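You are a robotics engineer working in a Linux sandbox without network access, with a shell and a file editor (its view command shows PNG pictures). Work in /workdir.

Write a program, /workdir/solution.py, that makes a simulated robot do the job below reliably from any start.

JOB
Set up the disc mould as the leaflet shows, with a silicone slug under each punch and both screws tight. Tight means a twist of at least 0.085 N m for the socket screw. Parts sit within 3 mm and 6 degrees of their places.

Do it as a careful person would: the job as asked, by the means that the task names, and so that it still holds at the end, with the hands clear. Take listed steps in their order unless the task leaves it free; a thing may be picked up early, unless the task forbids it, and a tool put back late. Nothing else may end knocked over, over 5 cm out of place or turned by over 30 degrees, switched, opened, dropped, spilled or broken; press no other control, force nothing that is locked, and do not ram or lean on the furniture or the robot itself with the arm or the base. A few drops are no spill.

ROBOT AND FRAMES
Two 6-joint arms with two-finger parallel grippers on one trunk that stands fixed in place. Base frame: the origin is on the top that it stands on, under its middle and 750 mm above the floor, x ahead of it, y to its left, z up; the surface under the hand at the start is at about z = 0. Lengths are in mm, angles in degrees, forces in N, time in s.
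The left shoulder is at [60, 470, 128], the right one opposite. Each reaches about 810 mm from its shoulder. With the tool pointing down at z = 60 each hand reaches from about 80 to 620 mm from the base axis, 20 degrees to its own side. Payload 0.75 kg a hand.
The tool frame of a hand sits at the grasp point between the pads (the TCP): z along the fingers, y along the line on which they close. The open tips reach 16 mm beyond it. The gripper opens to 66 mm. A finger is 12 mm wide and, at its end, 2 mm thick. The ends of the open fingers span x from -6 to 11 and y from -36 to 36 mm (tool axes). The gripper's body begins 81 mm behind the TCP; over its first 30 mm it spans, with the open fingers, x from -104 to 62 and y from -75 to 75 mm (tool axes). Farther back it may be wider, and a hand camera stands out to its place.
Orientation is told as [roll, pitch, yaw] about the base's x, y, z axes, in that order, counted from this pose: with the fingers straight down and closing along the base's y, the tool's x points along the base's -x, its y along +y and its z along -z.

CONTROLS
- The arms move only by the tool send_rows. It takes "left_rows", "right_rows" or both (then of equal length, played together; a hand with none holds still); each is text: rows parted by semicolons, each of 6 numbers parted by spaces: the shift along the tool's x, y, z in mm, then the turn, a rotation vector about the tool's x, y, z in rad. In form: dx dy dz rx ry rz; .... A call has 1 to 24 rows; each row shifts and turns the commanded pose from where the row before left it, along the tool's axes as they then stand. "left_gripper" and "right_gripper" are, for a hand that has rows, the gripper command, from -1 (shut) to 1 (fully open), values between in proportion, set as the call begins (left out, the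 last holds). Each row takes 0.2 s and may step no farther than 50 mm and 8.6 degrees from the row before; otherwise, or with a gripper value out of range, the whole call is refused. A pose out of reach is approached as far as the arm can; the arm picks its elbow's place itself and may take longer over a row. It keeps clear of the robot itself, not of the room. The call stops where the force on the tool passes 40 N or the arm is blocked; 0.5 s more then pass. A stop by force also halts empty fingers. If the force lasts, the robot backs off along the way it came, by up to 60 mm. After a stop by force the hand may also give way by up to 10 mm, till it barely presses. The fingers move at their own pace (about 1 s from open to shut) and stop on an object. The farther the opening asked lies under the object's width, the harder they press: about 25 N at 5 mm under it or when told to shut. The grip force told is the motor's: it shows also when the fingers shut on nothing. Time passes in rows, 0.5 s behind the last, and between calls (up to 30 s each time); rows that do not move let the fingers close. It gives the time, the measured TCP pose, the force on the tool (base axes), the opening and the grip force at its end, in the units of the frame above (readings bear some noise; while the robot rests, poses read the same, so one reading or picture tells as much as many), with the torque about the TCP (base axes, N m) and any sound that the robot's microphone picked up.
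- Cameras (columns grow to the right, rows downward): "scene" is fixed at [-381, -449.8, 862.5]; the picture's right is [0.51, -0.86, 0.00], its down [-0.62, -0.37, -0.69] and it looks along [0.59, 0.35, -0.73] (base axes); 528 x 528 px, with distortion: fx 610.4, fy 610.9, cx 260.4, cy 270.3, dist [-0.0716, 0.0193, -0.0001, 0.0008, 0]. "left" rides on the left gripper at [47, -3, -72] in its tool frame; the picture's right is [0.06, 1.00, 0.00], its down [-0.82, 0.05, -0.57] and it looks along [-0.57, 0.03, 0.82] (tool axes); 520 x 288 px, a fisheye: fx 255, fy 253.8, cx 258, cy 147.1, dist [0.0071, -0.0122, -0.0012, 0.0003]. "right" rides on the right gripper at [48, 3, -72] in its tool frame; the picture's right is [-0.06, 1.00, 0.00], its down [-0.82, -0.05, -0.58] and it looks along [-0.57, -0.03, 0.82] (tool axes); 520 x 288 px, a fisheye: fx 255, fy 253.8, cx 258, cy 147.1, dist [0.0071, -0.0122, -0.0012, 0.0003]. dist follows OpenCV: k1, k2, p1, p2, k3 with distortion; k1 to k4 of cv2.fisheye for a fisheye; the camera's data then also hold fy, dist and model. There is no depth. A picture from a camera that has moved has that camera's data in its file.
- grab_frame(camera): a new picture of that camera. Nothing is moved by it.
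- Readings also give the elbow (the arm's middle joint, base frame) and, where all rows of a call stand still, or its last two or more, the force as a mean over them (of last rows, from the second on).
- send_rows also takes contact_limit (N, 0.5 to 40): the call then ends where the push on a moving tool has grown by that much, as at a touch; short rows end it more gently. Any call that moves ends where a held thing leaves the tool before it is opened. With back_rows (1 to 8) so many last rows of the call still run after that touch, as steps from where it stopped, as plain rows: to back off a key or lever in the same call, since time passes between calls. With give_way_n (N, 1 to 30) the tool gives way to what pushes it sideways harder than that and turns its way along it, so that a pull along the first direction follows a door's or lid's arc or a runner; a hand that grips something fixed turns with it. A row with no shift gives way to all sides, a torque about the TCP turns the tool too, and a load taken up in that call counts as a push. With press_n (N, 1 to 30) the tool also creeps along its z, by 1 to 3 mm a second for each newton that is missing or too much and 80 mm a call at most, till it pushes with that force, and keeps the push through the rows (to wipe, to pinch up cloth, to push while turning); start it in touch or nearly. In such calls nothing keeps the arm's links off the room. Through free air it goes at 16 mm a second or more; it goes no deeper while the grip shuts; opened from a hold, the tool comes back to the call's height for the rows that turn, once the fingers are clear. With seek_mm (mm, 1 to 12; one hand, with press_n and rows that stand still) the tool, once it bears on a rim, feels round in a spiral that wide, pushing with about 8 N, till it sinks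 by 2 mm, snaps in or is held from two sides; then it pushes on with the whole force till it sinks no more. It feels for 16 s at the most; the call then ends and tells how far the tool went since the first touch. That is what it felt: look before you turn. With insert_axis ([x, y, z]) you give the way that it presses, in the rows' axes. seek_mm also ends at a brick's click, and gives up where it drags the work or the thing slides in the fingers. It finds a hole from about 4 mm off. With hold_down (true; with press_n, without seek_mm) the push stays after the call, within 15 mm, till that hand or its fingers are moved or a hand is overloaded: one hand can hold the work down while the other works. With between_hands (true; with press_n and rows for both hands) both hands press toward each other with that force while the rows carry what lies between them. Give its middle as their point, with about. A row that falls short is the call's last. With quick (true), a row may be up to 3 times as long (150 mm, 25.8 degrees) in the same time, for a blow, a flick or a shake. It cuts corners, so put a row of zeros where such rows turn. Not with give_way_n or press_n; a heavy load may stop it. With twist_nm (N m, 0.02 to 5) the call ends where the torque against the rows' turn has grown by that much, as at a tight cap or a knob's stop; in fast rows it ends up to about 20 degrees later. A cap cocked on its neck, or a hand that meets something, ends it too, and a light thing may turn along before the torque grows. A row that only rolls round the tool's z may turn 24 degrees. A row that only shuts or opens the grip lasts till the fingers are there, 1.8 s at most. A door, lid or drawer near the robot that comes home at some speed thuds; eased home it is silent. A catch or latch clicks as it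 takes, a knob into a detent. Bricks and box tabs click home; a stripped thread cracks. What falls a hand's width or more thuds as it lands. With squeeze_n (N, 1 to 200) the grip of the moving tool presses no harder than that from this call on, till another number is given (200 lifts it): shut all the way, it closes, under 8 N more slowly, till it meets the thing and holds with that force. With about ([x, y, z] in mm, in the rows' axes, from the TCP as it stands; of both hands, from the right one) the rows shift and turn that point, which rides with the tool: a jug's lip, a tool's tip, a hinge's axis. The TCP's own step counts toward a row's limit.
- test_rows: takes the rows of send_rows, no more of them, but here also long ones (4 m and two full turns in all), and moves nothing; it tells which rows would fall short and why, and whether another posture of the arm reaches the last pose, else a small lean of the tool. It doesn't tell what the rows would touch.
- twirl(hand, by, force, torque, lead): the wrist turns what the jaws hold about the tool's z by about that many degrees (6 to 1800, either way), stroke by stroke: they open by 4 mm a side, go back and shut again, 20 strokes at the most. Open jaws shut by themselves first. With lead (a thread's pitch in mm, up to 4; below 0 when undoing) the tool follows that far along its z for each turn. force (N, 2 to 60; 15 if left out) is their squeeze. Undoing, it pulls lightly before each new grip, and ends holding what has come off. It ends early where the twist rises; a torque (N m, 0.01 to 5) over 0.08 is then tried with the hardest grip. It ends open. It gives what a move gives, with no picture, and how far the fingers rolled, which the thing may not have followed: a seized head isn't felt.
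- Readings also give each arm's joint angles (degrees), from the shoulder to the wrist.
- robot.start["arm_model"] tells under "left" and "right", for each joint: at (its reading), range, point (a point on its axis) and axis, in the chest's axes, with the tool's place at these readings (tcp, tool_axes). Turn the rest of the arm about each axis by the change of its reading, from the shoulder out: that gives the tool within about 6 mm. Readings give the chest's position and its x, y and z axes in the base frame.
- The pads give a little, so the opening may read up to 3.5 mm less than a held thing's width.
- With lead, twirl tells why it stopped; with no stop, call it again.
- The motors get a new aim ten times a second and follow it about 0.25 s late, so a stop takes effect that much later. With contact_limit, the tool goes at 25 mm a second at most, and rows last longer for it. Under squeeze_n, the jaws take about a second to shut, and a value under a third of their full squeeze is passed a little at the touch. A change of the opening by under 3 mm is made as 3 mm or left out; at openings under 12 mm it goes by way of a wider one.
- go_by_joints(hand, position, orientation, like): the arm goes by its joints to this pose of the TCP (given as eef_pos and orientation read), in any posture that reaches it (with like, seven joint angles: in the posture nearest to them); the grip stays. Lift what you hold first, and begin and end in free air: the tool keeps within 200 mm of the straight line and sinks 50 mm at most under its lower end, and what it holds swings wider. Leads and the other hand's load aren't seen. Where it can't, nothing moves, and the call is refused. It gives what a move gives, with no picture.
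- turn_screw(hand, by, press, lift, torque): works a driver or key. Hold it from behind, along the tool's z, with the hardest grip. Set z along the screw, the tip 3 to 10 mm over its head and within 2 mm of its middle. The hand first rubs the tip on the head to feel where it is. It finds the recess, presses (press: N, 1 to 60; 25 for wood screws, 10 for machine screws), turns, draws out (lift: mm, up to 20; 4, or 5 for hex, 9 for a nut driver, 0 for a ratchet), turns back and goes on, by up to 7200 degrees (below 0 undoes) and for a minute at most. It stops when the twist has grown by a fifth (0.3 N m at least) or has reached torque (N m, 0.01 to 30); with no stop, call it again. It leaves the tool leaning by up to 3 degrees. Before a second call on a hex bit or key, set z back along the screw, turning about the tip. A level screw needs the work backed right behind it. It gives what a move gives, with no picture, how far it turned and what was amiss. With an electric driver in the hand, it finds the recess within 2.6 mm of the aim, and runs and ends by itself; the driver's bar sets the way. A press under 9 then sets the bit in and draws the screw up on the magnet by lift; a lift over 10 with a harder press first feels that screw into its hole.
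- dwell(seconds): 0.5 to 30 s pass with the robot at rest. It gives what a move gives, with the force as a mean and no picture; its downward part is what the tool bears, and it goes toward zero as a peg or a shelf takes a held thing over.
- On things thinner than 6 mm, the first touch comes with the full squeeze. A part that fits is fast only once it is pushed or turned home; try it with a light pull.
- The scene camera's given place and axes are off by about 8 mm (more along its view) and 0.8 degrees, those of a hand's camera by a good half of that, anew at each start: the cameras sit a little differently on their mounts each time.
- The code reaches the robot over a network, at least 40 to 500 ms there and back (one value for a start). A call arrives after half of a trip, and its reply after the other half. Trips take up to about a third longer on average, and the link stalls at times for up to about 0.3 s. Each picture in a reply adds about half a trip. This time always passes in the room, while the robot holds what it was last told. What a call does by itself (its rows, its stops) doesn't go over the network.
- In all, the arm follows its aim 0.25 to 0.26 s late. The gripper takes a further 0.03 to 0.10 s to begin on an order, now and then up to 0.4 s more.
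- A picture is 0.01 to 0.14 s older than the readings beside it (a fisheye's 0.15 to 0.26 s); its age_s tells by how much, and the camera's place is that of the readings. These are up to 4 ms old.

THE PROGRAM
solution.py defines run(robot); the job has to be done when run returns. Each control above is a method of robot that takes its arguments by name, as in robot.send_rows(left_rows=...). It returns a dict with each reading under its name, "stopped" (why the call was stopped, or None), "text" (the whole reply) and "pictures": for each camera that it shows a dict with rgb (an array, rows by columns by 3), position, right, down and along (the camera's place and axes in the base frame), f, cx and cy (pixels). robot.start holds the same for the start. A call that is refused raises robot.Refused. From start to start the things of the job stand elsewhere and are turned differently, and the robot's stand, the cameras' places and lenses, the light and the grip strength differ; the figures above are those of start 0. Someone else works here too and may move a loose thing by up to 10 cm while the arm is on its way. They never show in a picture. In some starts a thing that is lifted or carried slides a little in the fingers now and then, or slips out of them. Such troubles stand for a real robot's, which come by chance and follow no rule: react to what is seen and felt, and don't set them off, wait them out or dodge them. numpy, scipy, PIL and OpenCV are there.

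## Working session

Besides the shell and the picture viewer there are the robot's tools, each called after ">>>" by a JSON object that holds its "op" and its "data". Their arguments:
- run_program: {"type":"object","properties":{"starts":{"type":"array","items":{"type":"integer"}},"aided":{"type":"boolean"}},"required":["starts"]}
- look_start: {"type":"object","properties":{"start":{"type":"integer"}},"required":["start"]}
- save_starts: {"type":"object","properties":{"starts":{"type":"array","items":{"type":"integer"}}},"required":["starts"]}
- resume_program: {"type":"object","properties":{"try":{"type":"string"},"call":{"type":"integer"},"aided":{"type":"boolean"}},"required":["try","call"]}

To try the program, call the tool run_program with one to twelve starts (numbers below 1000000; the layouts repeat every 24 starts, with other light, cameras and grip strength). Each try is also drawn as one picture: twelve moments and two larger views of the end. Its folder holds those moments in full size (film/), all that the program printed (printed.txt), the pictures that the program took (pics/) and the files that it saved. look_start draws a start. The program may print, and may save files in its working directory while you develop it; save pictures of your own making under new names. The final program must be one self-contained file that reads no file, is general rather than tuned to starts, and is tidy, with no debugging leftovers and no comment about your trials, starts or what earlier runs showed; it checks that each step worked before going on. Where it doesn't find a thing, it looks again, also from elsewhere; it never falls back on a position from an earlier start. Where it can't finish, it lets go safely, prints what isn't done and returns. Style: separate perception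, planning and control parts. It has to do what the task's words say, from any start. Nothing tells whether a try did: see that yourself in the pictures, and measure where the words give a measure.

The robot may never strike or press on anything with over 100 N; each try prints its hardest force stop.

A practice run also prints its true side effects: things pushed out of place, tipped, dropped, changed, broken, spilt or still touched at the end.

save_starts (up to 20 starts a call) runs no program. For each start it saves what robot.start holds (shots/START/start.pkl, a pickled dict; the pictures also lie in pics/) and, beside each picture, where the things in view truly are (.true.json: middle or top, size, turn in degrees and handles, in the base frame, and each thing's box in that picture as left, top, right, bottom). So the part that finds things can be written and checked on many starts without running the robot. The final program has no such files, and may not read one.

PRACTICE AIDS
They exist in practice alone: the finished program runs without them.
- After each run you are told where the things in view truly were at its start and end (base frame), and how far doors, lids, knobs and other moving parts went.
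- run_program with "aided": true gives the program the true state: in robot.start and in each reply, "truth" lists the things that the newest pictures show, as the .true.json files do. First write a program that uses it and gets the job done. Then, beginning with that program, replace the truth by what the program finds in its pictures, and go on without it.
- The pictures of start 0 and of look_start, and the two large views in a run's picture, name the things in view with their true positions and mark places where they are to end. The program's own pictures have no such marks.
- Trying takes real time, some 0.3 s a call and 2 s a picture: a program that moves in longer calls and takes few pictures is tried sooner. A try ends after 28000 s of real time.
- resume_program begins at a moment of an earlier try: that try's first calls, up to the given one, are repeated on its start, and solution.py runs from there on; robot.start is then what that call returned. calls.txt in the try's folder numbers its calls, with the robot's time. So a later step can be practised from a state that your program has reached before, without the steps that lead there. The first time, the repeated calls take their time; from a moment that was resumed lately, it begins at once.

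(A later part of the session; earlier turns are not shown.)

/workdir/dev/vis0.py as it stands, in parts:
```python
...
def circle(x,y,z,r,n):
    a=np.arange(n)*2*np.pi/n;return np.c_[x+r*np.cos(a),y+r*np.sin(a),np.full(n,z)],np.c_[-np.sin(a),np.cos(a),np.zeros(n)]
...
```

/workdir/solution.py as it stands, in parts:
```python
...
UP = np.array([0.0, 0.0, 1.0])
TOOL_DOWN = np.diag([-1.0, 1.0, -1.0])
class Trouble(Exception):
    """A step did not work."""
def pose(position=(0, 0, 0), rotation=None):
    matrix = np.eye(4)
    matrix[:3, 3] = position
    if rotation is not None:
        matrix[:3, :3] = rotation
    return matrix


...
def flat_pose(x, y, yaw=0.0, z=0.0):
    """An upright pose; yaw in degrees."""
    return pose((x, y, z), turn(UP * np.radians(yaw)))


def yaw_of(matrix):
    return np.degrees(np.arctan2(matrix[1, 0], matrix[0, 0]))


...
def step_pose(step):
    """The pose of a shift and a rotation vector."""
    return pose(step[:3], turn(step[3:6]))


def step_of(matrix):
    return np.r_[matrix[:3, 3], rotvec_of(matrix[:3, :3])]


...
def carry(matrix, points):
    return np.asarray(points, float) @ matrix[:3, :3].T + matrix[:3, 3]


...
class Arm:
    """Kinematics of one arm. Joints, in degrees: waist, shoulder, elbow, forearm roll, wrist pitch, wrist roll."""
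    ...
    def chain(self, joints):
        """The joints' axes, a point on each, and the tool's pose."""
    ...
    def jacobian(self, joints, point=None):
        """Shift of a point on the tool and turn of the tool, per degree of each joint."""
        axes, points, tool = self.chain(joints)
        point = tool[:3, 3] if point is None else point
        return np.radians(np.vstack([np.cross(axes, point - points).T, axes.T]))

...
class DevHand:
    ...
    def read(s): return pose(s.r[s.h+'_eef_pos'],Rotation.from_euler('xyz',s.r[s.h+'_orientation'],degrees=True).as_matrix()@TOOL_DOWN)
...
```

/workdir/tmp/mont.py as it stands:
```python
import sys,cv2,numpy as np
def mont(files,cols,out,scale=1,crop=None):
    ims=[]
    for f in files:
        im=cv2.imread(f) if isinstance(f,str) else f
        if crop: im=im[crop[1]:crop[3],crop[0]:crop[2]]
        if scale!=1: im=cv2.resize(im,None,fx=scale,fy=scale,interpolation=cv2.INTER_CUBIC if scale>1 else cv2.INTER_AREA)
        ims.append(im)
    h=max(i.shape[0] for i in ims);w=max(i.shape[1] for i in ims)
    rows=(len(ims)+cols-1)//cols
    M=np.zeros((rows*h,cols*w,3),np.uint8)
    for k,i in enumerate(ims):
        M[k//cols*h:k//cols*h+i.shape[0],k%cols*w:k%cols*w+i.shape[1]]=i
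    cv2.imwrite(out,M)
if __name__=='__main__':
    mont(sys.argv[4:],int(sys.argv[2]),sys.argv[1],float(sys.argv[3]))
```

View /workdir/tmp/a.png

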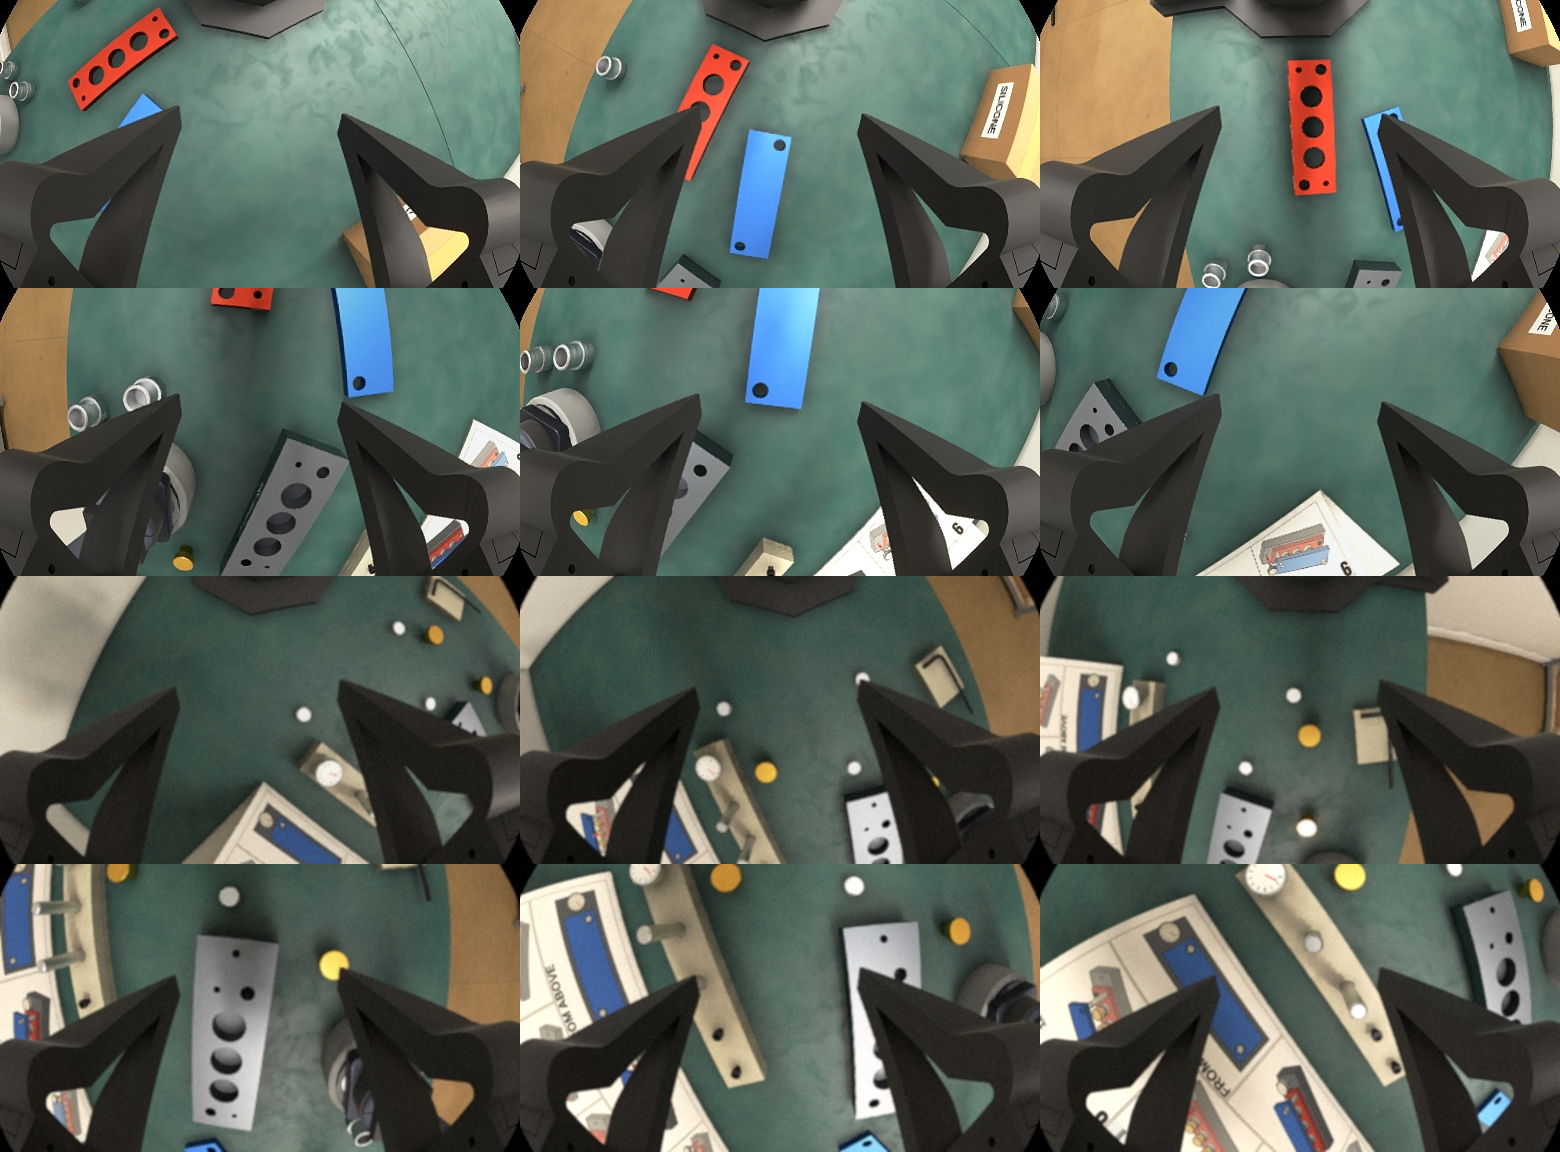

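```bash
cd /workdir
cat > src/10_shapes.py <<'E'


# ======================================================================================================
# Shapes
# ======================================================================================================

def ring(x, y, z, radius, count):
    """Points and tangents of a level circle."""
    angle = (np.arange(count) + 0.5) * 2 * np.pi / count
    cos, sin, one = np.cos(angle), np.sin(angle), np.ones(count)
    return np.c_[x + radius * cos, y + radius * sin, z * one], np.c_[-sin, cos, 0 * one]


def line(start, end, count):
    """Points and tangents of a straight edge."""
    start, span = np.array(start, float), np.subtract(end, start, dtype=float)
    share = (np.arange(count) + 0.5) / count
    return start + share[:, None] * span, np.tile(span / norm(span), (count, 1))


def join(curves):
    return np.vstack([c[0] for c in curves]), np.vstack([c[1] for c in curves])


def sight_span(start, end, low, high):
    """The shares of sight lines, from start to end, between which one coordinate lies within low..high."""
    run = np.where(np.abs(end - start) < 1e-9, 1e-9, end - start)
    a, b = (low - start) / run, (high - start) / run
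    return np.minimum(a, b), np.maximum(a, b)


@dataclass(frozen=True)
class Round:
    """A turned part, standing on z = 0: cylinders (radius, from z, to z), and the radius of a bore in its top."""
    name: str
    colour: str
    steps: tuple
    bore: float = 0.0

    @property
    def height(self):
        return self.steps[-1][2]

    @property
    def radius(self):
        return max(step[0] for step in self.steps)

    def top_edges(self):
        radii = [r for r in (self.steps[-1][0], self.bore) if r]
        return join([ring(0, 0, self.height, r, 24) for r in radii])

    def edges(self, eye):
        """The edges that an eye at this place of the part's frame can see."""
        curves = [ring(0, 0, self.height, self.bore, 36)] if self.bore else []
        bearing, distance = np.arctan2(eye[1], eye[0]), norm(eye[:2])
        for radius, low, high in self.steps:
            count = int(np.clip(4 * radius, 20, 48))
            curves += [ring(0, 0, low, radius, count), ring(0, 0, high, radius, count)]
            if distance > 1.3 * radius:
                for angle in bearing + np.arccos(radius / distance) * np.array([-1, 1]):
                    x, y = radius * np.cos(angle), radius * np.sin(angle)
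                    curves.append(line((x, y, low), (x, y, high), int(np.clip((high - low) / 2.5, 2, 30))))
        points, tangents = join(curves)
        seen = ~self.hides(points, eye, -0.05)
        return points[seen], tangents[seen]

    def hides(self, points, eye, swell):
        hidden = np.zeros(len(points), bool)
        run = (eye - points)[:, :2]
        nearest = -(points[:, :2] * run).sum(1) / ((run ** 2).sum(1) + 1e-9)
        for radius, low, high in self.steps:
            first, last = sight_span(points[:, 2], eye[2], low - swell, high + swell)
            first, last = np.maximum(first, 0), np.minimum(last, 1)
            share = np.clip(nearest, first, np.maximum(first, last))
            hidden |= (first < last) & (norm(points[:, :2] + share[:, None] * run, axis=1) < radius + swell)
        return hidden

    def face(self):
        """Points of the top face."""
        outer = self.steps[-1][0]
        radii = [(outer + self.bore) / 2] if self.bore else [0.3 * outer, 0.65 * outer]
        return join([ring(0, 0, self.height, r, 16) for r in radii])[0]

    def surround(self, margin):
        """Points of the ground around it."""
        return ring(0, 0, 0, self.radius + margin, 24)[0]

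    def skin(self):
        """Points all over it."""
        return np.vstack([ring(0, 0, z, r, 8)[0] for r, low, high in self.steps
                          for z in np.linspace(low, high, int((high - low) / 15) + 2)])

    def distance(self, points):
        out = norm(points[:, :2], axis=1)
        return np.min([np.hypot(np.maximum(out - r, 0), np.maximum(np.maximum(low - points[:, 2], points[:, 2] - high), 0))
                       for r, low, high in self.steps], axis=0)


@dataclass(frozen=True)
class Block:
    """A flat part, lying on z = 0 about its middle, with holes (x, y, radius) in its top."""
    name: str
    colour: str
    length: float
    width: float
    height: float
    holes: tuple = ()

    def corners(self, z, margin=0.0):
        x, y = self.length / 2 + margin, self.width / 2 + margin
        return np.array([(x, y, z), (-x, y, z), (-x, -y, z), (x, -y, z)])

    def rim(self, z, spacing, margin=0.0):
        corners = self.corners(z, margin)
        return [line(a, b, int(norm(b - a) / spacing) + 1) for a, b in zip(corners, np.roll(corners, -1, 0))]

    def top_edges(self):
        return join(self.rim(self.height, 8) + [ring(x, y, self.height, r, 16) for x, y, r in self.holes if r > 5])

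    def edges(self, eye):
        return join(self.rim(self.height, 3.5)
                    + [ring(x, y, self.height, r, int(np.clip(3.5 * r, 12, 40))) for x, y, r in self.holes])

    def hides(self, points, eye, swell):
        half = np.array([self.length, self.width, self.height]) / 2
        middle = UP * half
        first, last = sight_span(points, eye, middle - half - swell, middle + half + swell)
        return np.maximum(first.max(1), 0) < np.minimum(last.min(1), 1)

    def face(self):
        x, y = np.meshgrid(np.linspace(-0.46, 0.46, 13) * self.length, np.linspace(-0.38, 0.38, 4) * self.width)
        points = np.c_[x.ravel(), y.ravel(), np.full(x.size, self.height)]
        for x, y, radius in self.holes:
            points = points[norm(points[:, :2] - (x, y), axis=1) > radius + 2]
        return points

    def surround(self, margin):
        return join(self.rim(0, 15, margin))[0]

    def skin(self):
        return join(self.rim(0, 20) + self.rim(self.height, 20) + [(self.corners(0), self.corners(0))])[0]

    def distance(self, points):
        half = np.array([self.length, self.width, self.height]) / 2
        return norm(np.maximum(np.abs(points - UP * half) - half, 0), axis=1)


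def holes(places, radius, shift=0.0):
    return tuple((x + shift, y, radius) for x, y in places)


# Places in the bolster's frame; its x runs toward the thermometer's end.
POCKETS = ((-48.0, 0.0), (-12.0, 0.0), (24.0, 0.0))
SCREW_HOLES = ((-80.0, -13.0), (56.0, 13.0))
PILLAR_HOLES = ((-80.0, 13.0), (56.0, -13.0))
THERMOMETER_HOLE = (88.0, 0.0)
PLATE_MIDDLE = (-12.0, 0.0)

BOLSTER = Block("bolster", "steel", 200.0, 66.0, 28.0, holes(POCKETS, 15.2) + holes(PILLAR_HOLES, 6.1)
                + holes(SCREW_HOLES, 2.6) + holes([THERMOMETER_HOLE], 3.0))
RETAINER = Block("retainer plate", "red", 160.0, 50.0, 12.0, holes(POCKETS, 13.5, 12) + holes(PILLAR_HOLES, 7.0, 12)
                 + holes(SCREW_HOLES, 3.5, 12))
PRESS_PLATE = Block("press plate", "blue", 160.0, 50.0, 12.0, holes(PILLAR_HOLES, 7.0, 12))
RACK = Block("rack", "beige", 230.0, 36.0, 26.0)
INSERT = Round("insert", "steel", ((15.0, 0.0, 16.0), (13.0, 16.0, 40.0)), bore=10.0)
SLUG = Round("slug", "white", ((8.5, 0.0, 11.0),))
PUNCH = Round("punch", "brass", ((9.5, 0.0, 19.0), (12.5, 19.0, 27.0)))
SCREW = Round("screw", "black", ((3.0, 0.0, 20.0), (5.0, 20.0, 26.0)))
PILLAR = Round("pillar", "steel", ((6.0, 0.0, 80.0),))
THERMOMETER = Round("thermometer", "white", ((2.5, 0.0, 38.0), (15.0, 38.0, 47.0)))


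class Fingers:
    """The fingers in the tool's frame. Their y is counted outward from the half opening."""

    TIP_NEAR = np.array([8.47, 0.22, 16.7])
    TIP_FAR = np.array([-1.52, -0.09, 15.76])
    ROOT_FAR = np.array([-21.83, 5.59, -40.0])
    BACK_NEAR = np.array([17.15, 22.87, -30.0])

    def __init__(self, opening):
        self.opening = opening

    def both(self, points):
        return [np.multiply(points, (1, side, 1)) + (0, side * self.opening / 2, 0) for side in (-1, 1)]

    def edges(self, eye):
        curves = []
        for near, far, root, back in self.both([self.TIP_NEAR, self.TIP_FAR, self.ROOT_FAR, self.BACK_NEAR]):
            curves += [line(0.85 * near + 0.15 * far, 0.15 * near + 0.85 * far, 8), line(far, root, 30),
                       line(near, 0.4 * near + 0.6 * back, 24)]
        return join(curves)

    def outlines(self):
        """For each finger, its outline from the back over the tip to the root."""
        near, far, root, back = self.TIP_NEAR, self.TIP_FAR, self.ROOT_FAR, self.BACK_NEAR
        return self.both([back, (back + near) / 2, near, far, (far + root) / 2, root, 1.3 * root - 0.3 * far])


@dataclass(eq=False)
class Thing:
    """A shape at a pose."""
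    shape: object
    pose: np.ndarray

    @property
    def place(self):
        return self.pose[:3, 3]
E
cat > src/20_picture.py <<'E'


# ======================================================================================================
# Perception: pictures, and shapes fitted to their edges
# ======================================================================================================

class Picture:
    """A picture of a hand camera, with the arm's joints and the fingers' opening at that moment."""

    def __init__(self, data, side, joints, opening):
        self.side, self.joints, self.opening = side, joints, opening
        self.focal = np.array([data["f"], data["fy"]])
        self.centre = np.array([data["cx"], data["cy"]])
        self.distortion = np.asarray(data["dist"], float)
        self.rgb = cv2.GaussianBlur(np.asarray(data["rgb"], np.float32), (0, 0), 0.7)
        rows, columns = self.rgb.shape[:2]
        self.clear = np.zeros((rows, columns), np.uint8)
        cv2.circle(self.clear, (columns // 2, rows // 2), columns // 2 - 4, 1, -1)
        self.clear[:3] = self.clear[-3:] = 0

    def bend(self, angle):
        k, square = self.distortion, angle ** 2
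        return 1 + square * (k[0] + square * (k[1] + square * (k[2] + square * k[3])))

    def project(self, points):
        out = np.hypot(points[..., 0], points[..., 1]) + 1e-9
        angle = np.minimum(np.arctan2(out, points[..., 2]), 1.6)
        return self.centre + self.focal * points[..., :2] * (angle * self.bend(angle) / out)[..., None]

    def rays(self, pixels):
        flat = (pixels - self.centre) / self.focal
        bent = norm(flat, axis=-1, keepdims=True) + 1e-9
        angle = bent
        for _ in range(5):
            angle = bent / self.bend(angle)
        return np.concatenate([flat / bent * np.sin(angle), np.cos(angle)], axis=-1)

    def mask_fingers(self, tool_camera):
        covered = np.zeros_like(self.clear)
        rows, columns = covered.shape
        for outline, edge in zip(Fingers(self.opening).outlines(), (-40, columns + 40)):
            pixels = self.project(carry(inv(tool_camera), outline))
            knuckle = pixels[0, 1] - 14
            pixels = np.r_[pixels, [(edge, rows + 100), (edge, knuckle), (pixels[0, 0], knuckle)]]
            cv2.fillPoly(covered, [np.round(pixels).astype(np.int32)], 1)
        self.clear[cv2.dilate(covered, np.ones((5, 5))) > 0] = 0

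    def shows(self, pixels):
        column, row = np.round(pixels[..., 0]).astype(int), np.round(pixels[..., 1]).astype(int)
        rows, columns = self.clear.shape
        return self.clear[np.clip(row, 0, rows - 1), np.clip(column, 0, columns - 1)] > 0

    def sample(self, pixels, image=None):
        """Values at pixels, which come as rows of points."""
        pixels = np.asarray(pixels, np.float32)
        return cv2.remap(self.rgb if image is None else image, pixels[..., 0], pixels[..., 1], cv2.INTER_CUBIC,
                         borderMode=cv2.BORDER_REPLICATE)

    def edges_across(self, pixels, normals, reach, keep=3):
        """Offsets along the normals, and strengths (0 to 1), of the strongest edges near each pixel."""
        offsets = np.arange(-np.ceil(reach) - 1, np.ceil(reach) + 1.01, 0.5)
        tangents = normals[:, ::-1] * (1, -1)
        profile = np.mean([self.sample((pixels + side * tangents)[:, None] + offsets[:, None] * normals[:, None])
                           for side in (-1, 0, 1)], axis=0)
        slope = norm(profile[:, 2:] - profile[:, :-2], axis=2)
        before, here, after = slope[:, :-2], slope[:, 1:-1], slope[:, 2:]
        peaks = np.where((here > before) & (here >= after), here, 0)
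        within = np.clip(0.5 * (before - after) / np.minimum(before - 2 * here + after, -1e-6), -0.5, 0.5)
        best = np.argsort(-peaks, axis=1)[:, :keep]
        strength = np.take_along_axis(peaks, best, 1) ** 2
        return offsets[2:-2][best] + 0.5 * np.take_along_axis(within, best, 1), strength / (strength + 7.0 ** 2)


@dataclass
class Fit:
    """A part's pose in the camera's frame. The information is that of a small step in the part's own frame."""
    pose: np.ndarray
    score: float = 0.0
    seen: float = 0.0
    information: np.ndarray = field(default_factory=lambda: np.zeros((6, 6)))


def spread(shift, degrees):
    """The covariance of a small step, from standard deviations."""
    return np.diag(np.r_[np.broadcast_to(shift, 3), np.radians(np.broadcast_to(degrees, 3))] ** 2)


def adjoint(a_b):
    """Maps a small step in frame b to the same motion as a step in frame a."""
    rotation = a_b[:3, :3]
    return np.block([[rotation, np.cross(a_b[:3, 3], rotation.T).T], [np.zeros((3, 3)), rotation]])


def spread_in(a_b, covariance):
    """A covariance given in frame b, seen in frame a."""
    return adjoint(a_b) @ covariance @ adjoint(a_b).T


def visible_edges(picture, shape, camera_part, blockers):
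    """The shape's edge points that the picture shows, their pixels and normals, and their share of all its edges."""
    part_camera = inv(camera_part)
    points, tangents = shape.edges(part_camera[:3, 3])
    in_camera = carry(camera_part, points)
    pixels = picture.project(in_camera)
    seen = picture.shows(pixels)
    for blocker in blockers:
        blocker_camera = inv(blocker.pose)
        seen &= ~blocker.shape.hides(carry(blocker_camera, in_camera), blocker_camera[:3, 3], BLOCKER_SWELL)
    along = picture.project(carry(camera_part, points[seen] + 0.1 * tangents[seen])) - pixels[seen]
    normals = along[:, ::-1] * (1, -1) / (norm(along, axis=1, keepdims=True) + 1e-12)
    return points[seen], pixels[seen], normals, seen.mean()


BLOCKER_SWELL = 1.0
COARSE = (7.0, 5.0, 3.5, 2.2, 1.4, 1.0, 0.8)
FINE = (3.0, 2.0, 1.3, 0.9, 0.8)


def fit_shape(picture, shape, guess, covariance, widths=FINE, blockers=(), start=None):
    """Moves a shape from its guessed pose until its edges lie on the picture's, searching ever more narrowly.

    The covariance tells how far the guess may be off. Blockers are things in the camera's frame that hide edges.
    """
    current, prior = guess if start is None else start, inv(covariance)
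    nudges = np.array([0.01] * 3 + [1e-4] * 3)
    for width in widths:
        points, pixels, normals, seen = visible_edges(picture, shape, current, blockers)
        if len(points) < 10:
            return Fit(current)
        offsets, strength = picture.edges_across(pixels, normals, max(3.0, 2 * width))

        def slide(at):
            return ((picture.project(carry(at, points)) - pixels) * normals).sum(1)

        slopes = np.stack([slide(current @ step_pose(step)) for step in np.diag(nudges)], 1) / nudges
        for _ in range(3):
            misses = offsets - slide(current)[:, None]
            weights = strength * np.exp(-0.5 * (misses / width) ** 2)
            weights /= (weights.sum(1, keepdims=True) + 0.15) * (1.5 * width) ** 2
            information = slopes.T @ (slopes * weights.sum(1)[:, None])
            pull = slopes.T @ (weights * misses).sum(1) - prior @ step_of(inv(guess) @ current)
            current = current @ step_pose(np.linalg.solve(information + prior, pull))
    return Fit(current, (strength * np.exp(-0.5 * misses ** 2)).max(1).mean(), seen, information)


def fit_around(picture, shape, guess, covariance, shifts, widths=FINE, blockers=()):
    """The best fit among those that start from these shifts of the guess, given in the part's frame."""
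    fits = [fit_shape(picture, shape, guess, covariance, widths, blockers, guess @ pose(shift)) for shift in shifts]
    return max(fits, key=lambda fit: fit.score * min(fit.seen, 0.5))


def star(radius, count=6):
    """No shift, and shifts of this length in all level directions."""
    return np.vstack([np.zeros(3), ring(0, 0, 0, radius, count)[0]])
E
cat > src/22_calib.py <<'E'


# ======================================================================================================
# Perception: where the hands truly are
# ======================================================================================================

MOUNT_SPREAD = ((2.6, 2.6, 5.5), 0.45)
READING_SPREAD = spread(0.35, 0.12)


def fit_mount(pictures, tool_camera):
    """The camera's true pose on the gripper and its covariance, from the fingers in its pictures."""
    covariance = spread(*MOUNT_SPREAD)
    guess = inv(tool_camera)
    fits = [fit_around(picture, Fingers(picture.opening), guess, covariance, star(3.5), COARSE) for picture in pictures]
    best = max(fits, key=lambda fit: fit.score)
    if best.score < 0.5:
        raise Trouble("the hand camera does not show the fingers")
    fits = [fit_shape(picture, Fingers(picture.opening), guess, covariance, start=best.pose) for picture in pictures]
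    fits = [fit for fit in fits if fit.score > 0.85 * best.score]
    step = np.mean([step_of(inv(best.pose) @ fit.pose) for fit in fits], axis=0)
    return inv(best.pose @ step_pose(step)), inv(inv(covariance) + 2 * best.information)


@dataclass
class Sighting:
    """A flat part on the bench, as one picture shows it."""
    side: str
    joints: np.ndarray
    fit: Fit
    landmark: Thing


class Calibration:
    """Turns joint readings into true poses. It learns the arms' errors from flat parts seen from several places.

    Per arm it estimates six joint offsets, the sag of shoulder and elbow, and a small step of the camera's mount.
    """

    SIZE = 14

    def __init__(self, arms):
        self.arms = arms
        self.errors = {side: np.zeros(self.SIZE) for side in arms}
        self.mounts, self.priors = {}, {}
        self.sightings = []

    def set_mount(self, side, tool_camera, covariance):
        self.mounts[side] = tool_camera
        prior = np.diag(np.r_[1.2, 0.8, 0.8, 3.0, 1.5, 2.0, 0.5, 0.5, np.ones(6)] ** 2)
        prior[8:, 8:] = covariance
        self.priors[side] = inv(prior)

    def mount(self, side):
        return step_pose(self.errors[side][8:]) @ self.mounts[side]

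    def error_map(self, side, joints):
        """The joints' errors per unit of the first eight estimated values."""
        _, points, _ = self.arms[side].chain(joints)
        levers = [norm((points[4] - points[k])[:2]) / 300 - typical for k, typical in ((1, 1.3), (2, 0.9))]
        return np.c_[np.eye(6), np.eye(6)[:, 1:3] * levers]

    def offset(self, side, joints):
        return self.error_map(side, joints) @ self.errors[side][:8]

    def tool(self, side, joints):
        """The true pose of the tool at these joint readings."""
        return self.arms[side].tool(joints + self.offset(side, joints))

    def camera(self, picture):
        return self.tool(picture.side, picture.joints) @ self.mount(picture.side)

    def joints(self, side, tool):
        """The joint readings at which the tool truly has this pose."""
        true = self.arms[side].joints(tool)
        return true - self.offset(side, true - self.offset(side, true))

    def add(self, picture, fit, landmark):
        self.sightings.append(Sighting(picture.side, picture.joints, fit, landmark))
        for _ in range(2):
            self.improve()

    def improve(self):
        """One Gauss-Newton step on the arms' errors and the landmarks' places."""
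        landmarks = list({id(s.landmark): s.landmark for s in self.sightings}.values())
        first = {side: k * self.SIZE for k, side in enumerate(self.arms)}
        base = self.SIZE * len(self.arms)
        size = base + 3 * len(landmarks)
        normal, pull = 1e-6 * np.eye(size), np.zeros(size)
        for side, prior in self.priors.items():
            own = slice(first[side], first[side] + self.SIZE)
            normal[own, own] += prior
            pull[own] -= prior @ self.errors[side]
        for sighting in self.sightings:
            side, error_map = sighting.side, self.error_map(sighting.side, sighting.joints)
            true = sighting.joints + error_map @ self.errors[side][:8]
            tool_part = self.mount(side) @ sighting.fit.pose
            seen = self.arms[side].tool(true) @ tool_part
            miss = step_of(inv(sighting.landmark.pose) @ seen)
            slopes = np.zeros((6, size))
            by_joints = np.kron(np.eye(2), seen[:3, :3].T) @ self.arms[side].jacobian(true, seen[:3, 3])
            slopes[:, first[side]:first[side] + self.SIZE] = np.c_[by_joints @ error_map, adjoint(inv(tool_part))]
            at = base + 3 * landmarks.index(sighting.landmark)
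            slopes[(0, 1, 5), (at, at + 1, at + 2)] = -1
            weight = inv(inv(sighting.fit.information + inv(spread(50, 20))) + spread_in(inv(tool_part), READING_SPREAD))
            weight /= 1 + miss @ weight @ miss / 60 * (len(self.sightings) > 6)
            normal += slopes.T @ weight @ slopes
            pull -= slopes.T @ weight @ miss
        step = np.linalg.solve(normal, pull)
        for side in self.arms:
            self.errors[side] += step[first[side]:first[side] + self.SIZE]
        for landmark, (x, y, yaw) in zip(landmarks, step[base:].reshape(-1, 3)):
            landmark.pose = landmark.pose @ flat_pose(x, y, np.degrees(yaw))
E
cat > dev/off.py <<'E'
"""offline helpers on top of the src modules"""
import glob,pickle,sys,time
sys.path.insert(0,'/workdir/tmp')
from mont import mont
for f in sorted(glob.glob('/workdir/src/[0-4]*.py')): exec(compile(open(f).read(),f,'exec'))
np.set_printoptions(precision=2,suppress=True,linewidth=200)
def loadlog(run): return pickle.load(open(f'/workdir/runs/{run}/log.pkl','rb'))
def readpose(r,h): return pose(r[h+'_eef_pos'],Rotation.from_euler('xyz',r[h+'_orientation'],degrees=True).as_matrix()@TOOL_DOWN)
ARMS={h:Arm(h) for h in('left','right')}
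def mkpic(e):
    h=e['h'];p=Picture(e['pic'],h,ARMS[h].joints(readpose(e['r'],h)),e['r'][h+'_finger_gap']);p.raw=e['pic']['rgb'];p.tag=e['tag'];return p
def nominal(d,h):
    p=d['start']['pictures'][h];return inv(readpose(d['start'],h))@pose(p['position'],Rotation.from_matrix(np.c_[p['right'],p['down'],p['along']]).as_matrix())
def canvas(p,s=2): return cv2.resize(p.raw[...,::-1].copy(),None,fx=s,fy=s,interpolation=cv2.INTER_CUBIC)
def dots(im,px,s=2,col=(0,255,255)):
    for u in px: cv2.circle(im,(int((u[0]+.5)*s),int((u[1]+.5)*s)),0 if s<4 else 1,col,-1)
    return im
def overlay(p,shape,cp,s=2,im=None,col=(0,255,255),blockers=()):
    return dots(canvas(p,s) if im is None else im,visible_edges(p,shape,cp,blockers)[1],s,col)
def crop(p,cp,shape,half=45,s=4,draw=True,blockers=()):
    c=p.project(carry(cp,[[0,0,shape.height*.7]]))[0];im=overlay(p,shape,cp,s,blockers=blockers) if draw else canvas(p,s)
    return cv2.getRectSubPix(im,(2*half*s,2*half*s),(float(c[0]*s),float(c[1]*s)))
def alltruth(d):
    T={}
    for t in d['start']['truth']+[t for e in d['log'] for t in (e.get('truth') or [])]: T[(t['name'],tuple(t['centre']))]=t
    return list(T.values())
def tpose(t): return flat_pose(t['centre'][0],t['centre'][1],t['yaw'],t['foot_top_z'][0])
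E
cat > dev/t1.py <<'E'
from dev.off import *
def calibrate(d,verbose=True):
    cal=Calibration(ARMS);pics=[mkpic(e) for e in d['log'] if e['kind']=='pic'];T=alltruth(d)
    for h in ARMS:
        m,c=fit_mount([p for p in pics if p.side==h][:3],nominal(d,h));cal.set_mount(h,m,c)
    for p in pics:p.mask_fingers(cal.mount(p.side))
    lm={}
    for name,shape,tags in(('mould bolster',BOLSTER,('bol',)),('retainer plate',RETAINER,('near','far')),('press plate',PRESS_PLATE,('near','far'))):
        t=[t for t in T if t['name']==name][0];L=lm[name]=Thing(shape,tpose(t))
        for p in pics:
            if p.tag not in tags or (shape is not BOLSTER and p.side=='right'):continue
            g=inv(cal.camera(p))@L.pose;n=sum(s.side==p.side for s in cal.sightings)
            cov=spread_in(inv(g),spread(8,3))
            f=fit_around(p,shape,g,cov,np.vstack([star(8),star(17,10),star(26,14)]) if n<2 else star(4,3),COARSE)
            if f.score>.6 and f.seen>.4:
                e0=step_of(inv(g)@f.pose);cal.add(p,f,L);e1=step_of(inv(L.pose)@cal.camera(p)@f.pose)
                if verbose:print(name[:5],p.side,'%.2f %.2f'%(f.score,f.seen),e0*[1,1,1,57,57,57],e1*[1,1,1,57,57,57])
        if verbose:print(name,L.place,yaw_of(L.pose),t['centre'],t['yaw'])
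    return cal,pics,lm,T
if __name__=='__main__':
  for i,run in enumerate(sys.argv[1:]):
    cal,pics,lm,T=calibrate(loadlog(run),i==0)
    for h in ARMS:print(h,cal.errors[h][:8],cal.errors[h][8:]*[1,1,1,57,57,57])
    print([ (L.place[:2]-[t for t in T if t['name']==n][0]['centre'][:2]).round(1).tolist() for n,L in lm.items()])
    pickle.dump(({h:(cal.errors[h],cal.mounts[h]) for h in ARMS},{n:L.pose for n,L in lm.items()}),open(f'tmp/cal_{run}.pkl','wb'))
E
time python3 -m dev.t1 006_start{0,2,6,10,12,15,19,22}
```

```text
mould left 0.94 0.99 [ 2.47 13.46 -3.81  3.69 -0.13 -1.33] [-0.04  0.12  0.06  0.23  0.03 -0.  ]
mould left 0.95 0.80 [ 0.25 -0.34  0.19  0.56  0.1  -0.07] [ 0.15 -0.02 -0.02  0.27  0.03 -0.02]
mould left 0.95 0.72 [ 0.24  0.04 -0.14  0.19 -0.09  0.08] [ 0.12 -0.02 -0.08  0.06 -0.05  0.06]
mould left 0.92 0.94 [ 0.12 -0.29 -0.12 -0.1   0.11  0.02] [ 0.   -0.14 -0.05 -0.09  0.03  0.03]
mould right 0.94 0.92 [ 0.79 22.5   0.69  3.54 -3.05  1.57] [ 0.11 -0.17  0.22 -0.22 -0.27 -0.11]
mould right 0.94 0.78 [-0.1  -0.31  0.63 -0.32 -0.32 -0.2 ] [ 0.01 -0.14  0.22 -0.17 -0.16 -0.09]
mould right 0.92 0.81 [-0.02  0.27  0.1   0.01 -0.31 -0.06] [-0.04  0.14  0.08 -0.02 -0.16 -0.03]
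mould right 0.93 0.90 [-0.06 -0.05 -1.47 -0.24 -0.27 -0.08] [-0.13  0.12 -0.2  -0.03 -0.06 -0.04]
mould bolster [205.1  -32.59   0.  ] -54.017132551970874 [206.0, -31.0, 14.0] -53.0
retai left 0.89 1.00 [ 1.68 -0.61 -0.4  -0.13  0.04 -0.66] [-0.01 -0.03 -0.17 -0.16  0.02 -0.  ]
retai left 0.89 0.45 [-0.5   2.44  0.22  0.13  0.31  0.11] [-0.28  0.16  0.29  0.29  0.29  0.13]
retai left 0.89 0.44 [ 0.13 -0.51 -1.31  0.46 -0.56  0.14] [ 0.06 -0.22 -1.27  0.42 -0.57  0.11]
retainer plate [176.61 213.66   0.  ] -89.43234104615715 [176.0, 216.0, 6.0] -89.0
press left 0.96 0.82 [ 3.16  2.26  0.26  0.24 -0.19 -0.72] [ 0.04  0.05  0.14  0.23 -0.17 -0.05]
press left 0.96 0.59 [-0.25  0.44  1.25  0.46  0.1   0.16] [-0.21 -0.04  1.02  0.41  0.05  0.08]
press left 0.95 0.43 [-0.98  0.72  0.43  0.27 -0.    0.05] [-0.58  0.4   0.14  0.23 -0.04  0.04]
press left 0.97 0.58 [-0.61  0.84  0.07  0.44  0.11  0.01] [-0.38  0.5   0.    0.44  0.1   0.01]
press left 0.97 0.86 [-0.03  0.07  0.33  0.07  0.24  0.1 ] [-0.09  0.1   0.21  0.07  0.21  0.06]
press left 0.97 0.98 [-0.18 -0.2   0.31  0.09  0.15  0.11] [-0.1  -0.11  0.24  0.09  0.14  0.07]
press plate [281.26 213.57   0.  ] -115.4669924753428 [280.0, 218.0, 6.0] -115.0
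left [-0.69 -0.48  0.21  3.74 -0.91 -0.72  0.08  0.09] [-0.01  0.02  0.03  0.08 -0.09  0.06]
right [-2.29 -1.22  1.59  4.63  0.92 -2.46  0.65  0.07] [-0.01 -0.01  0.02 -0.07 -0.12 -0.04]
[[-1.1, -3.5], [0.4, -3.2], [1.3, -4.4]]
left [ 0.23 -0.48  0.04 -0.52  3.02 -0.44 -0.35  0.45] [ 0.01  0.04 -0.01  0.14  0.16  0.09]
right [-0.09 -0.91  0.71  1.39  2.17 -0.4   0.21  0.08] [ 0.01 -0.03 -0.02 -0.18 -0.03 -0.11]
[[-10.9, -0.0], [-10.5, -0.4], [-10.3, 0.2]]
left [-0.74 -0.26  0.27  2.65 -0.53 -1.17  0.1  -0.11] [-0.01  0.03  0.    0.13 -0.09  0.08]
right [ 0.52 -0.28  0.28 -1.17 -0.67  1.16  0.03 -0.11] [ 0.01 -0.01 -0.04 -0.11  0.   -0.06]
[[0.3, -1.6], [1.0, -0.9], [0.4, -1.1]]
left [ 0.34 -0.12 -0.05  0.54 -1.53 -3.91 -0.03  0.07] [ 0.    0.04 -0.01  0.14 -0.04  0.09]
right [-1.51 -1.02  0.5   3.88  0.63  0.53  0.23  0.12] [-0.02 -0.02  0.03 -0.08 -0.1  -0.05]
[[0.7, -1.1], [2.4, -0.9], [2.5, -2.0]]
left [ 0.37  0.37  0.13 -1.4   0.04  0.86  0.04 -0.18] [ 0.01  0.   -0.03  0.05 -0.01  0.03]
right [ 0.71  0.31 -0.01 -1.95 -0.07 -0.05 -0.29 -0.17] [ 0.   -0.01 -0.01 -0.05 -0.   -0.03]
[[-1.0, 0.1], [-2.0, 0.3], [-2.2, 0.8]]
left [-1.15 -0.32 -0.29  2.23  2.83 -3.65 -0.17  0.31] [-0.02  0.03  0.05  0.09 -0.12  0.07]
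right [ 0.12 -0.03  0.69  0.16  0.32 -0.15  0.12  0.  ] [-0.01 -0.03  0.02 -0.12 -0.06 -0.08]
[[-4.3, -1.3], [-6.4, -1.2], [-6.0, -0.6]]
left [ 0.5   0.31 -0.09 -3.47  0.85  1.2  -0.06 -0.29] [ 0.02  0.01 -0.05  0.09 -0.01  0.06]
right [ 0.57 -0.12 -0.36  1.83 -2.55  1.19 -0.06 -0.1 ] [ 0.01 -0.03 -0.02 -0.13 -0.01 -0.08]
[[1.6, 3.6], [-1.3, 3.1], [0.1, 5.7]]
left [-1.02  0.37 -0.4   1.75  2.26  1.1   0.08 -0.19] [-0.01  0.02  0.01  0.07 -0.07  0.04]
right [-0.69 -0.26  0.45  1.38  0.78  1.96  0.09  0.01] [-0.   -0.01 -0.   -0.06 -0.01 -0.03]
[[-1.9, -0.8], [-3.5, -1.2], [-3.8, 0.7]]
real	0m30.858s
user	0m30.958s
sys	0m0.080s
```

```bash
cd /workdir && ls -la . src dev runs tmp | head -150 && wc -l src/*.py dev/*.py
```

```text
.:
total 48
drwxr-xr-x  9 agent agent 4096 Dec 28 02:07 .
drwxr-xr-x 22 root  root  4096 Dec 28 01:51 ..
drwxr-xr-x  2 agent agent 4096 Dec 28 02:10 dev
drwxr-xr-x  2 agent agent 4096 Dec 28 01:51 pics
drwxr-xr-x 16 agent agent 4096 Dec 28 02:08 runs
drwxr-xr-x 26 agent agent 4096 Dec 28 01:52 shots
-rw-r--r--  1 agent agent 7653 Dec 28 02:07 solution.py
drwxr-xr-x  2 agent agent 4096 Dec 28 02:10 src
drwxr-xr-x  3 agent agent 4096 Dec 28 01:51 start0
drwxr-xr-x  2 agent agent 4096 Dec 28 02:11 tmp

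dev:
total 56
drwxr-xr-x 2 agent agent 4096 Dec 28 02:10 .
drwxr-xr-x 9 agent agent 4096 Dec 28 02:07 ..
-rw-r--r-- 1 agent agent 1751 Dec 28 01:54 base0.py
-rw-r--r-- 1 agent agent 2213 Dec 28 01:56 base1.py
-rw-r--r-- 1 agent agent 1610 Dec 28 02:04 base2.py
-rw-r--r-- 1 agent agent 2825 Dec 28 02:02 bol.py
-rw-r--r-- 1 agent agent 3463 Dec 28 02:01 fing.py
-rw-r--r-- 1 agent agent 1231 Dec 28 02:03 kin.py
-rw-r--r-- 1 agent agent 1806 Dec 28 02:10 off.py
-rw-r--r-- 1 agent agent 2160 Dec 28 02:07 survey_dev.py
-rw-r--r-- 1 agent agent 1708 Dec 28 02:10 t1.py
-rw-r--r-- 1 agent agent 2013 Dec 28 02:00 util.py
-rw-r--r-- 1 agent agent 4191 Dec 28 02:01 vis0.py

runs:
total 64
drwxr-xr-x 16 agent agent 4096 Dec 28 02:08 .
drwxr-xr-x  9 agent agent 4096 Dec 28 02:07 ..
drwxr-xr-x  4 agent agent 4096 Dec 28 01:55 003_start0
drwxr-xr-x  4 agent agent 4096 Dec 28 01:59 004_start0
drwxr-xr-x  4 agent agent 4096 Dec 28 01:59 004_start1
drwxr-xr-x  4 agent agent 4096 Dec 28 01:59 004_start5
drwxr-xr-x  4 agent agent 4096 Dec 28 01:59 004_start8
drwxr-xr-x  4 agent agent 4096 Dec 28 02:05 005_start5
drwxr-xr-x  4 agent agent 4096 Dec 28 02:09 006_start0
drwxr-xr-x  4 agent agent 4096 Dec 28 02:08 006_start10
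drwxr-xr-x  4 agent agent 4096 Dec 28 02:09 006_start12
drwxr-xr-x  4 agent agent 4096 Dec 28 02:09 006_start15
drwxr-xr-x  4 agent agent 4096 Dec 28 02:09 006_start19
drwxr-xr-x  4 agent agent 4096 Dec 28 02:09 006_start2
drwxr-xr-x  4 agent agent 4096 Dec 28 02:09 006_start22
drwxr-xr-x  4 agent agent 4096 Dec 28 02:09 006_start6

src:
total 44
drwxr-xr-x 2 agent agent 4096 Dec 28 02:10 .
drwxr-xr-x 9 agent agent 4096 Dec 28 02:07 ..
-rw-r--r-- 1 agent agent 2098 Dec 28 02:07 00_head.py
-rw-r--r-- 1 agent agent 8705 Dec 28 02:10 10_shapes.py
-rw-r--r-- 1 agent agent 7684 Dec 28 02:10 20_picture.py
-rw-r--r-- 1 agent agent 5253 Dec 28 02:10 22_calib.py
-rw-r--r-- 1 agent agent 3395 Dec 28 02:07 30_kin.py

tmp:
total 5120
drwxr-xr-x 2 agent agent    4096 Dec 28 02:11 .
drwxr-xr-x 9 agent agent    4096 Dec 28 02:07 ..
-rw-r--r-- 1 agent agent 2512986 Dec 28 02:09 a.png
-rw-r--r-- 1 agent agent 2048840 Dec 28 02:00 b.png
-rw-r--r-- 1 agent agent  617243 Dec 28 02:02 bolobs.pkl
-rw-r--r-- 1 agent agent    1278 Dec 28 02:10 cal_006_start0.pkl
-rw-r--r-- 1 agent agent    1278 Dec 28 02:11 cal_006_start10.pkl
-rw-r--r-- 1 agent agent    1278 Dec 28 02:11 cal_006_start12.pkl
-rw-r--r-- 1 agent agent    1278 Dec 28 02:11 cal_006_start15.pkl
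-rw-r--r-- 1 agent agent    1278 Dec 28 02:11 cal_006_start19.pkl
-rw-r--r-- 1 agent agent    1278 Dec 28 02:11 cal_006_start2.pkl
-rw-r--r-- 1 agent agent    1278 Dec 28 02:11 cal_006_start22.pkl
-rw-r--r-- 1 agent agent    1278 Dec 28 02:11 cal_006_start6.pkl
-rw-r--r-- 1 agent agent    9210 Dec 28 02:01 fing.pkl
-rw-r--r-- 1 agent agent     722 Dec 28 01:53 mont.py
   80 src/00_head.py
  208 src/10_shapes.py
  154 src/20_picture.py
  113 src/22_calib.py
   64 src/30_kin.py
   34 dev/base0.py
   40 dev/base1.py
   31 dev/base2.py
   48 dev/bol.py
   55 dev/fing.py
   23 dev/kin.py
   27 dev/off.py
   37 dev/survey_dev.py
   25 dev/t1.py
   33 dev/util.py
   67 dev/vis0.py
 1039 total
```

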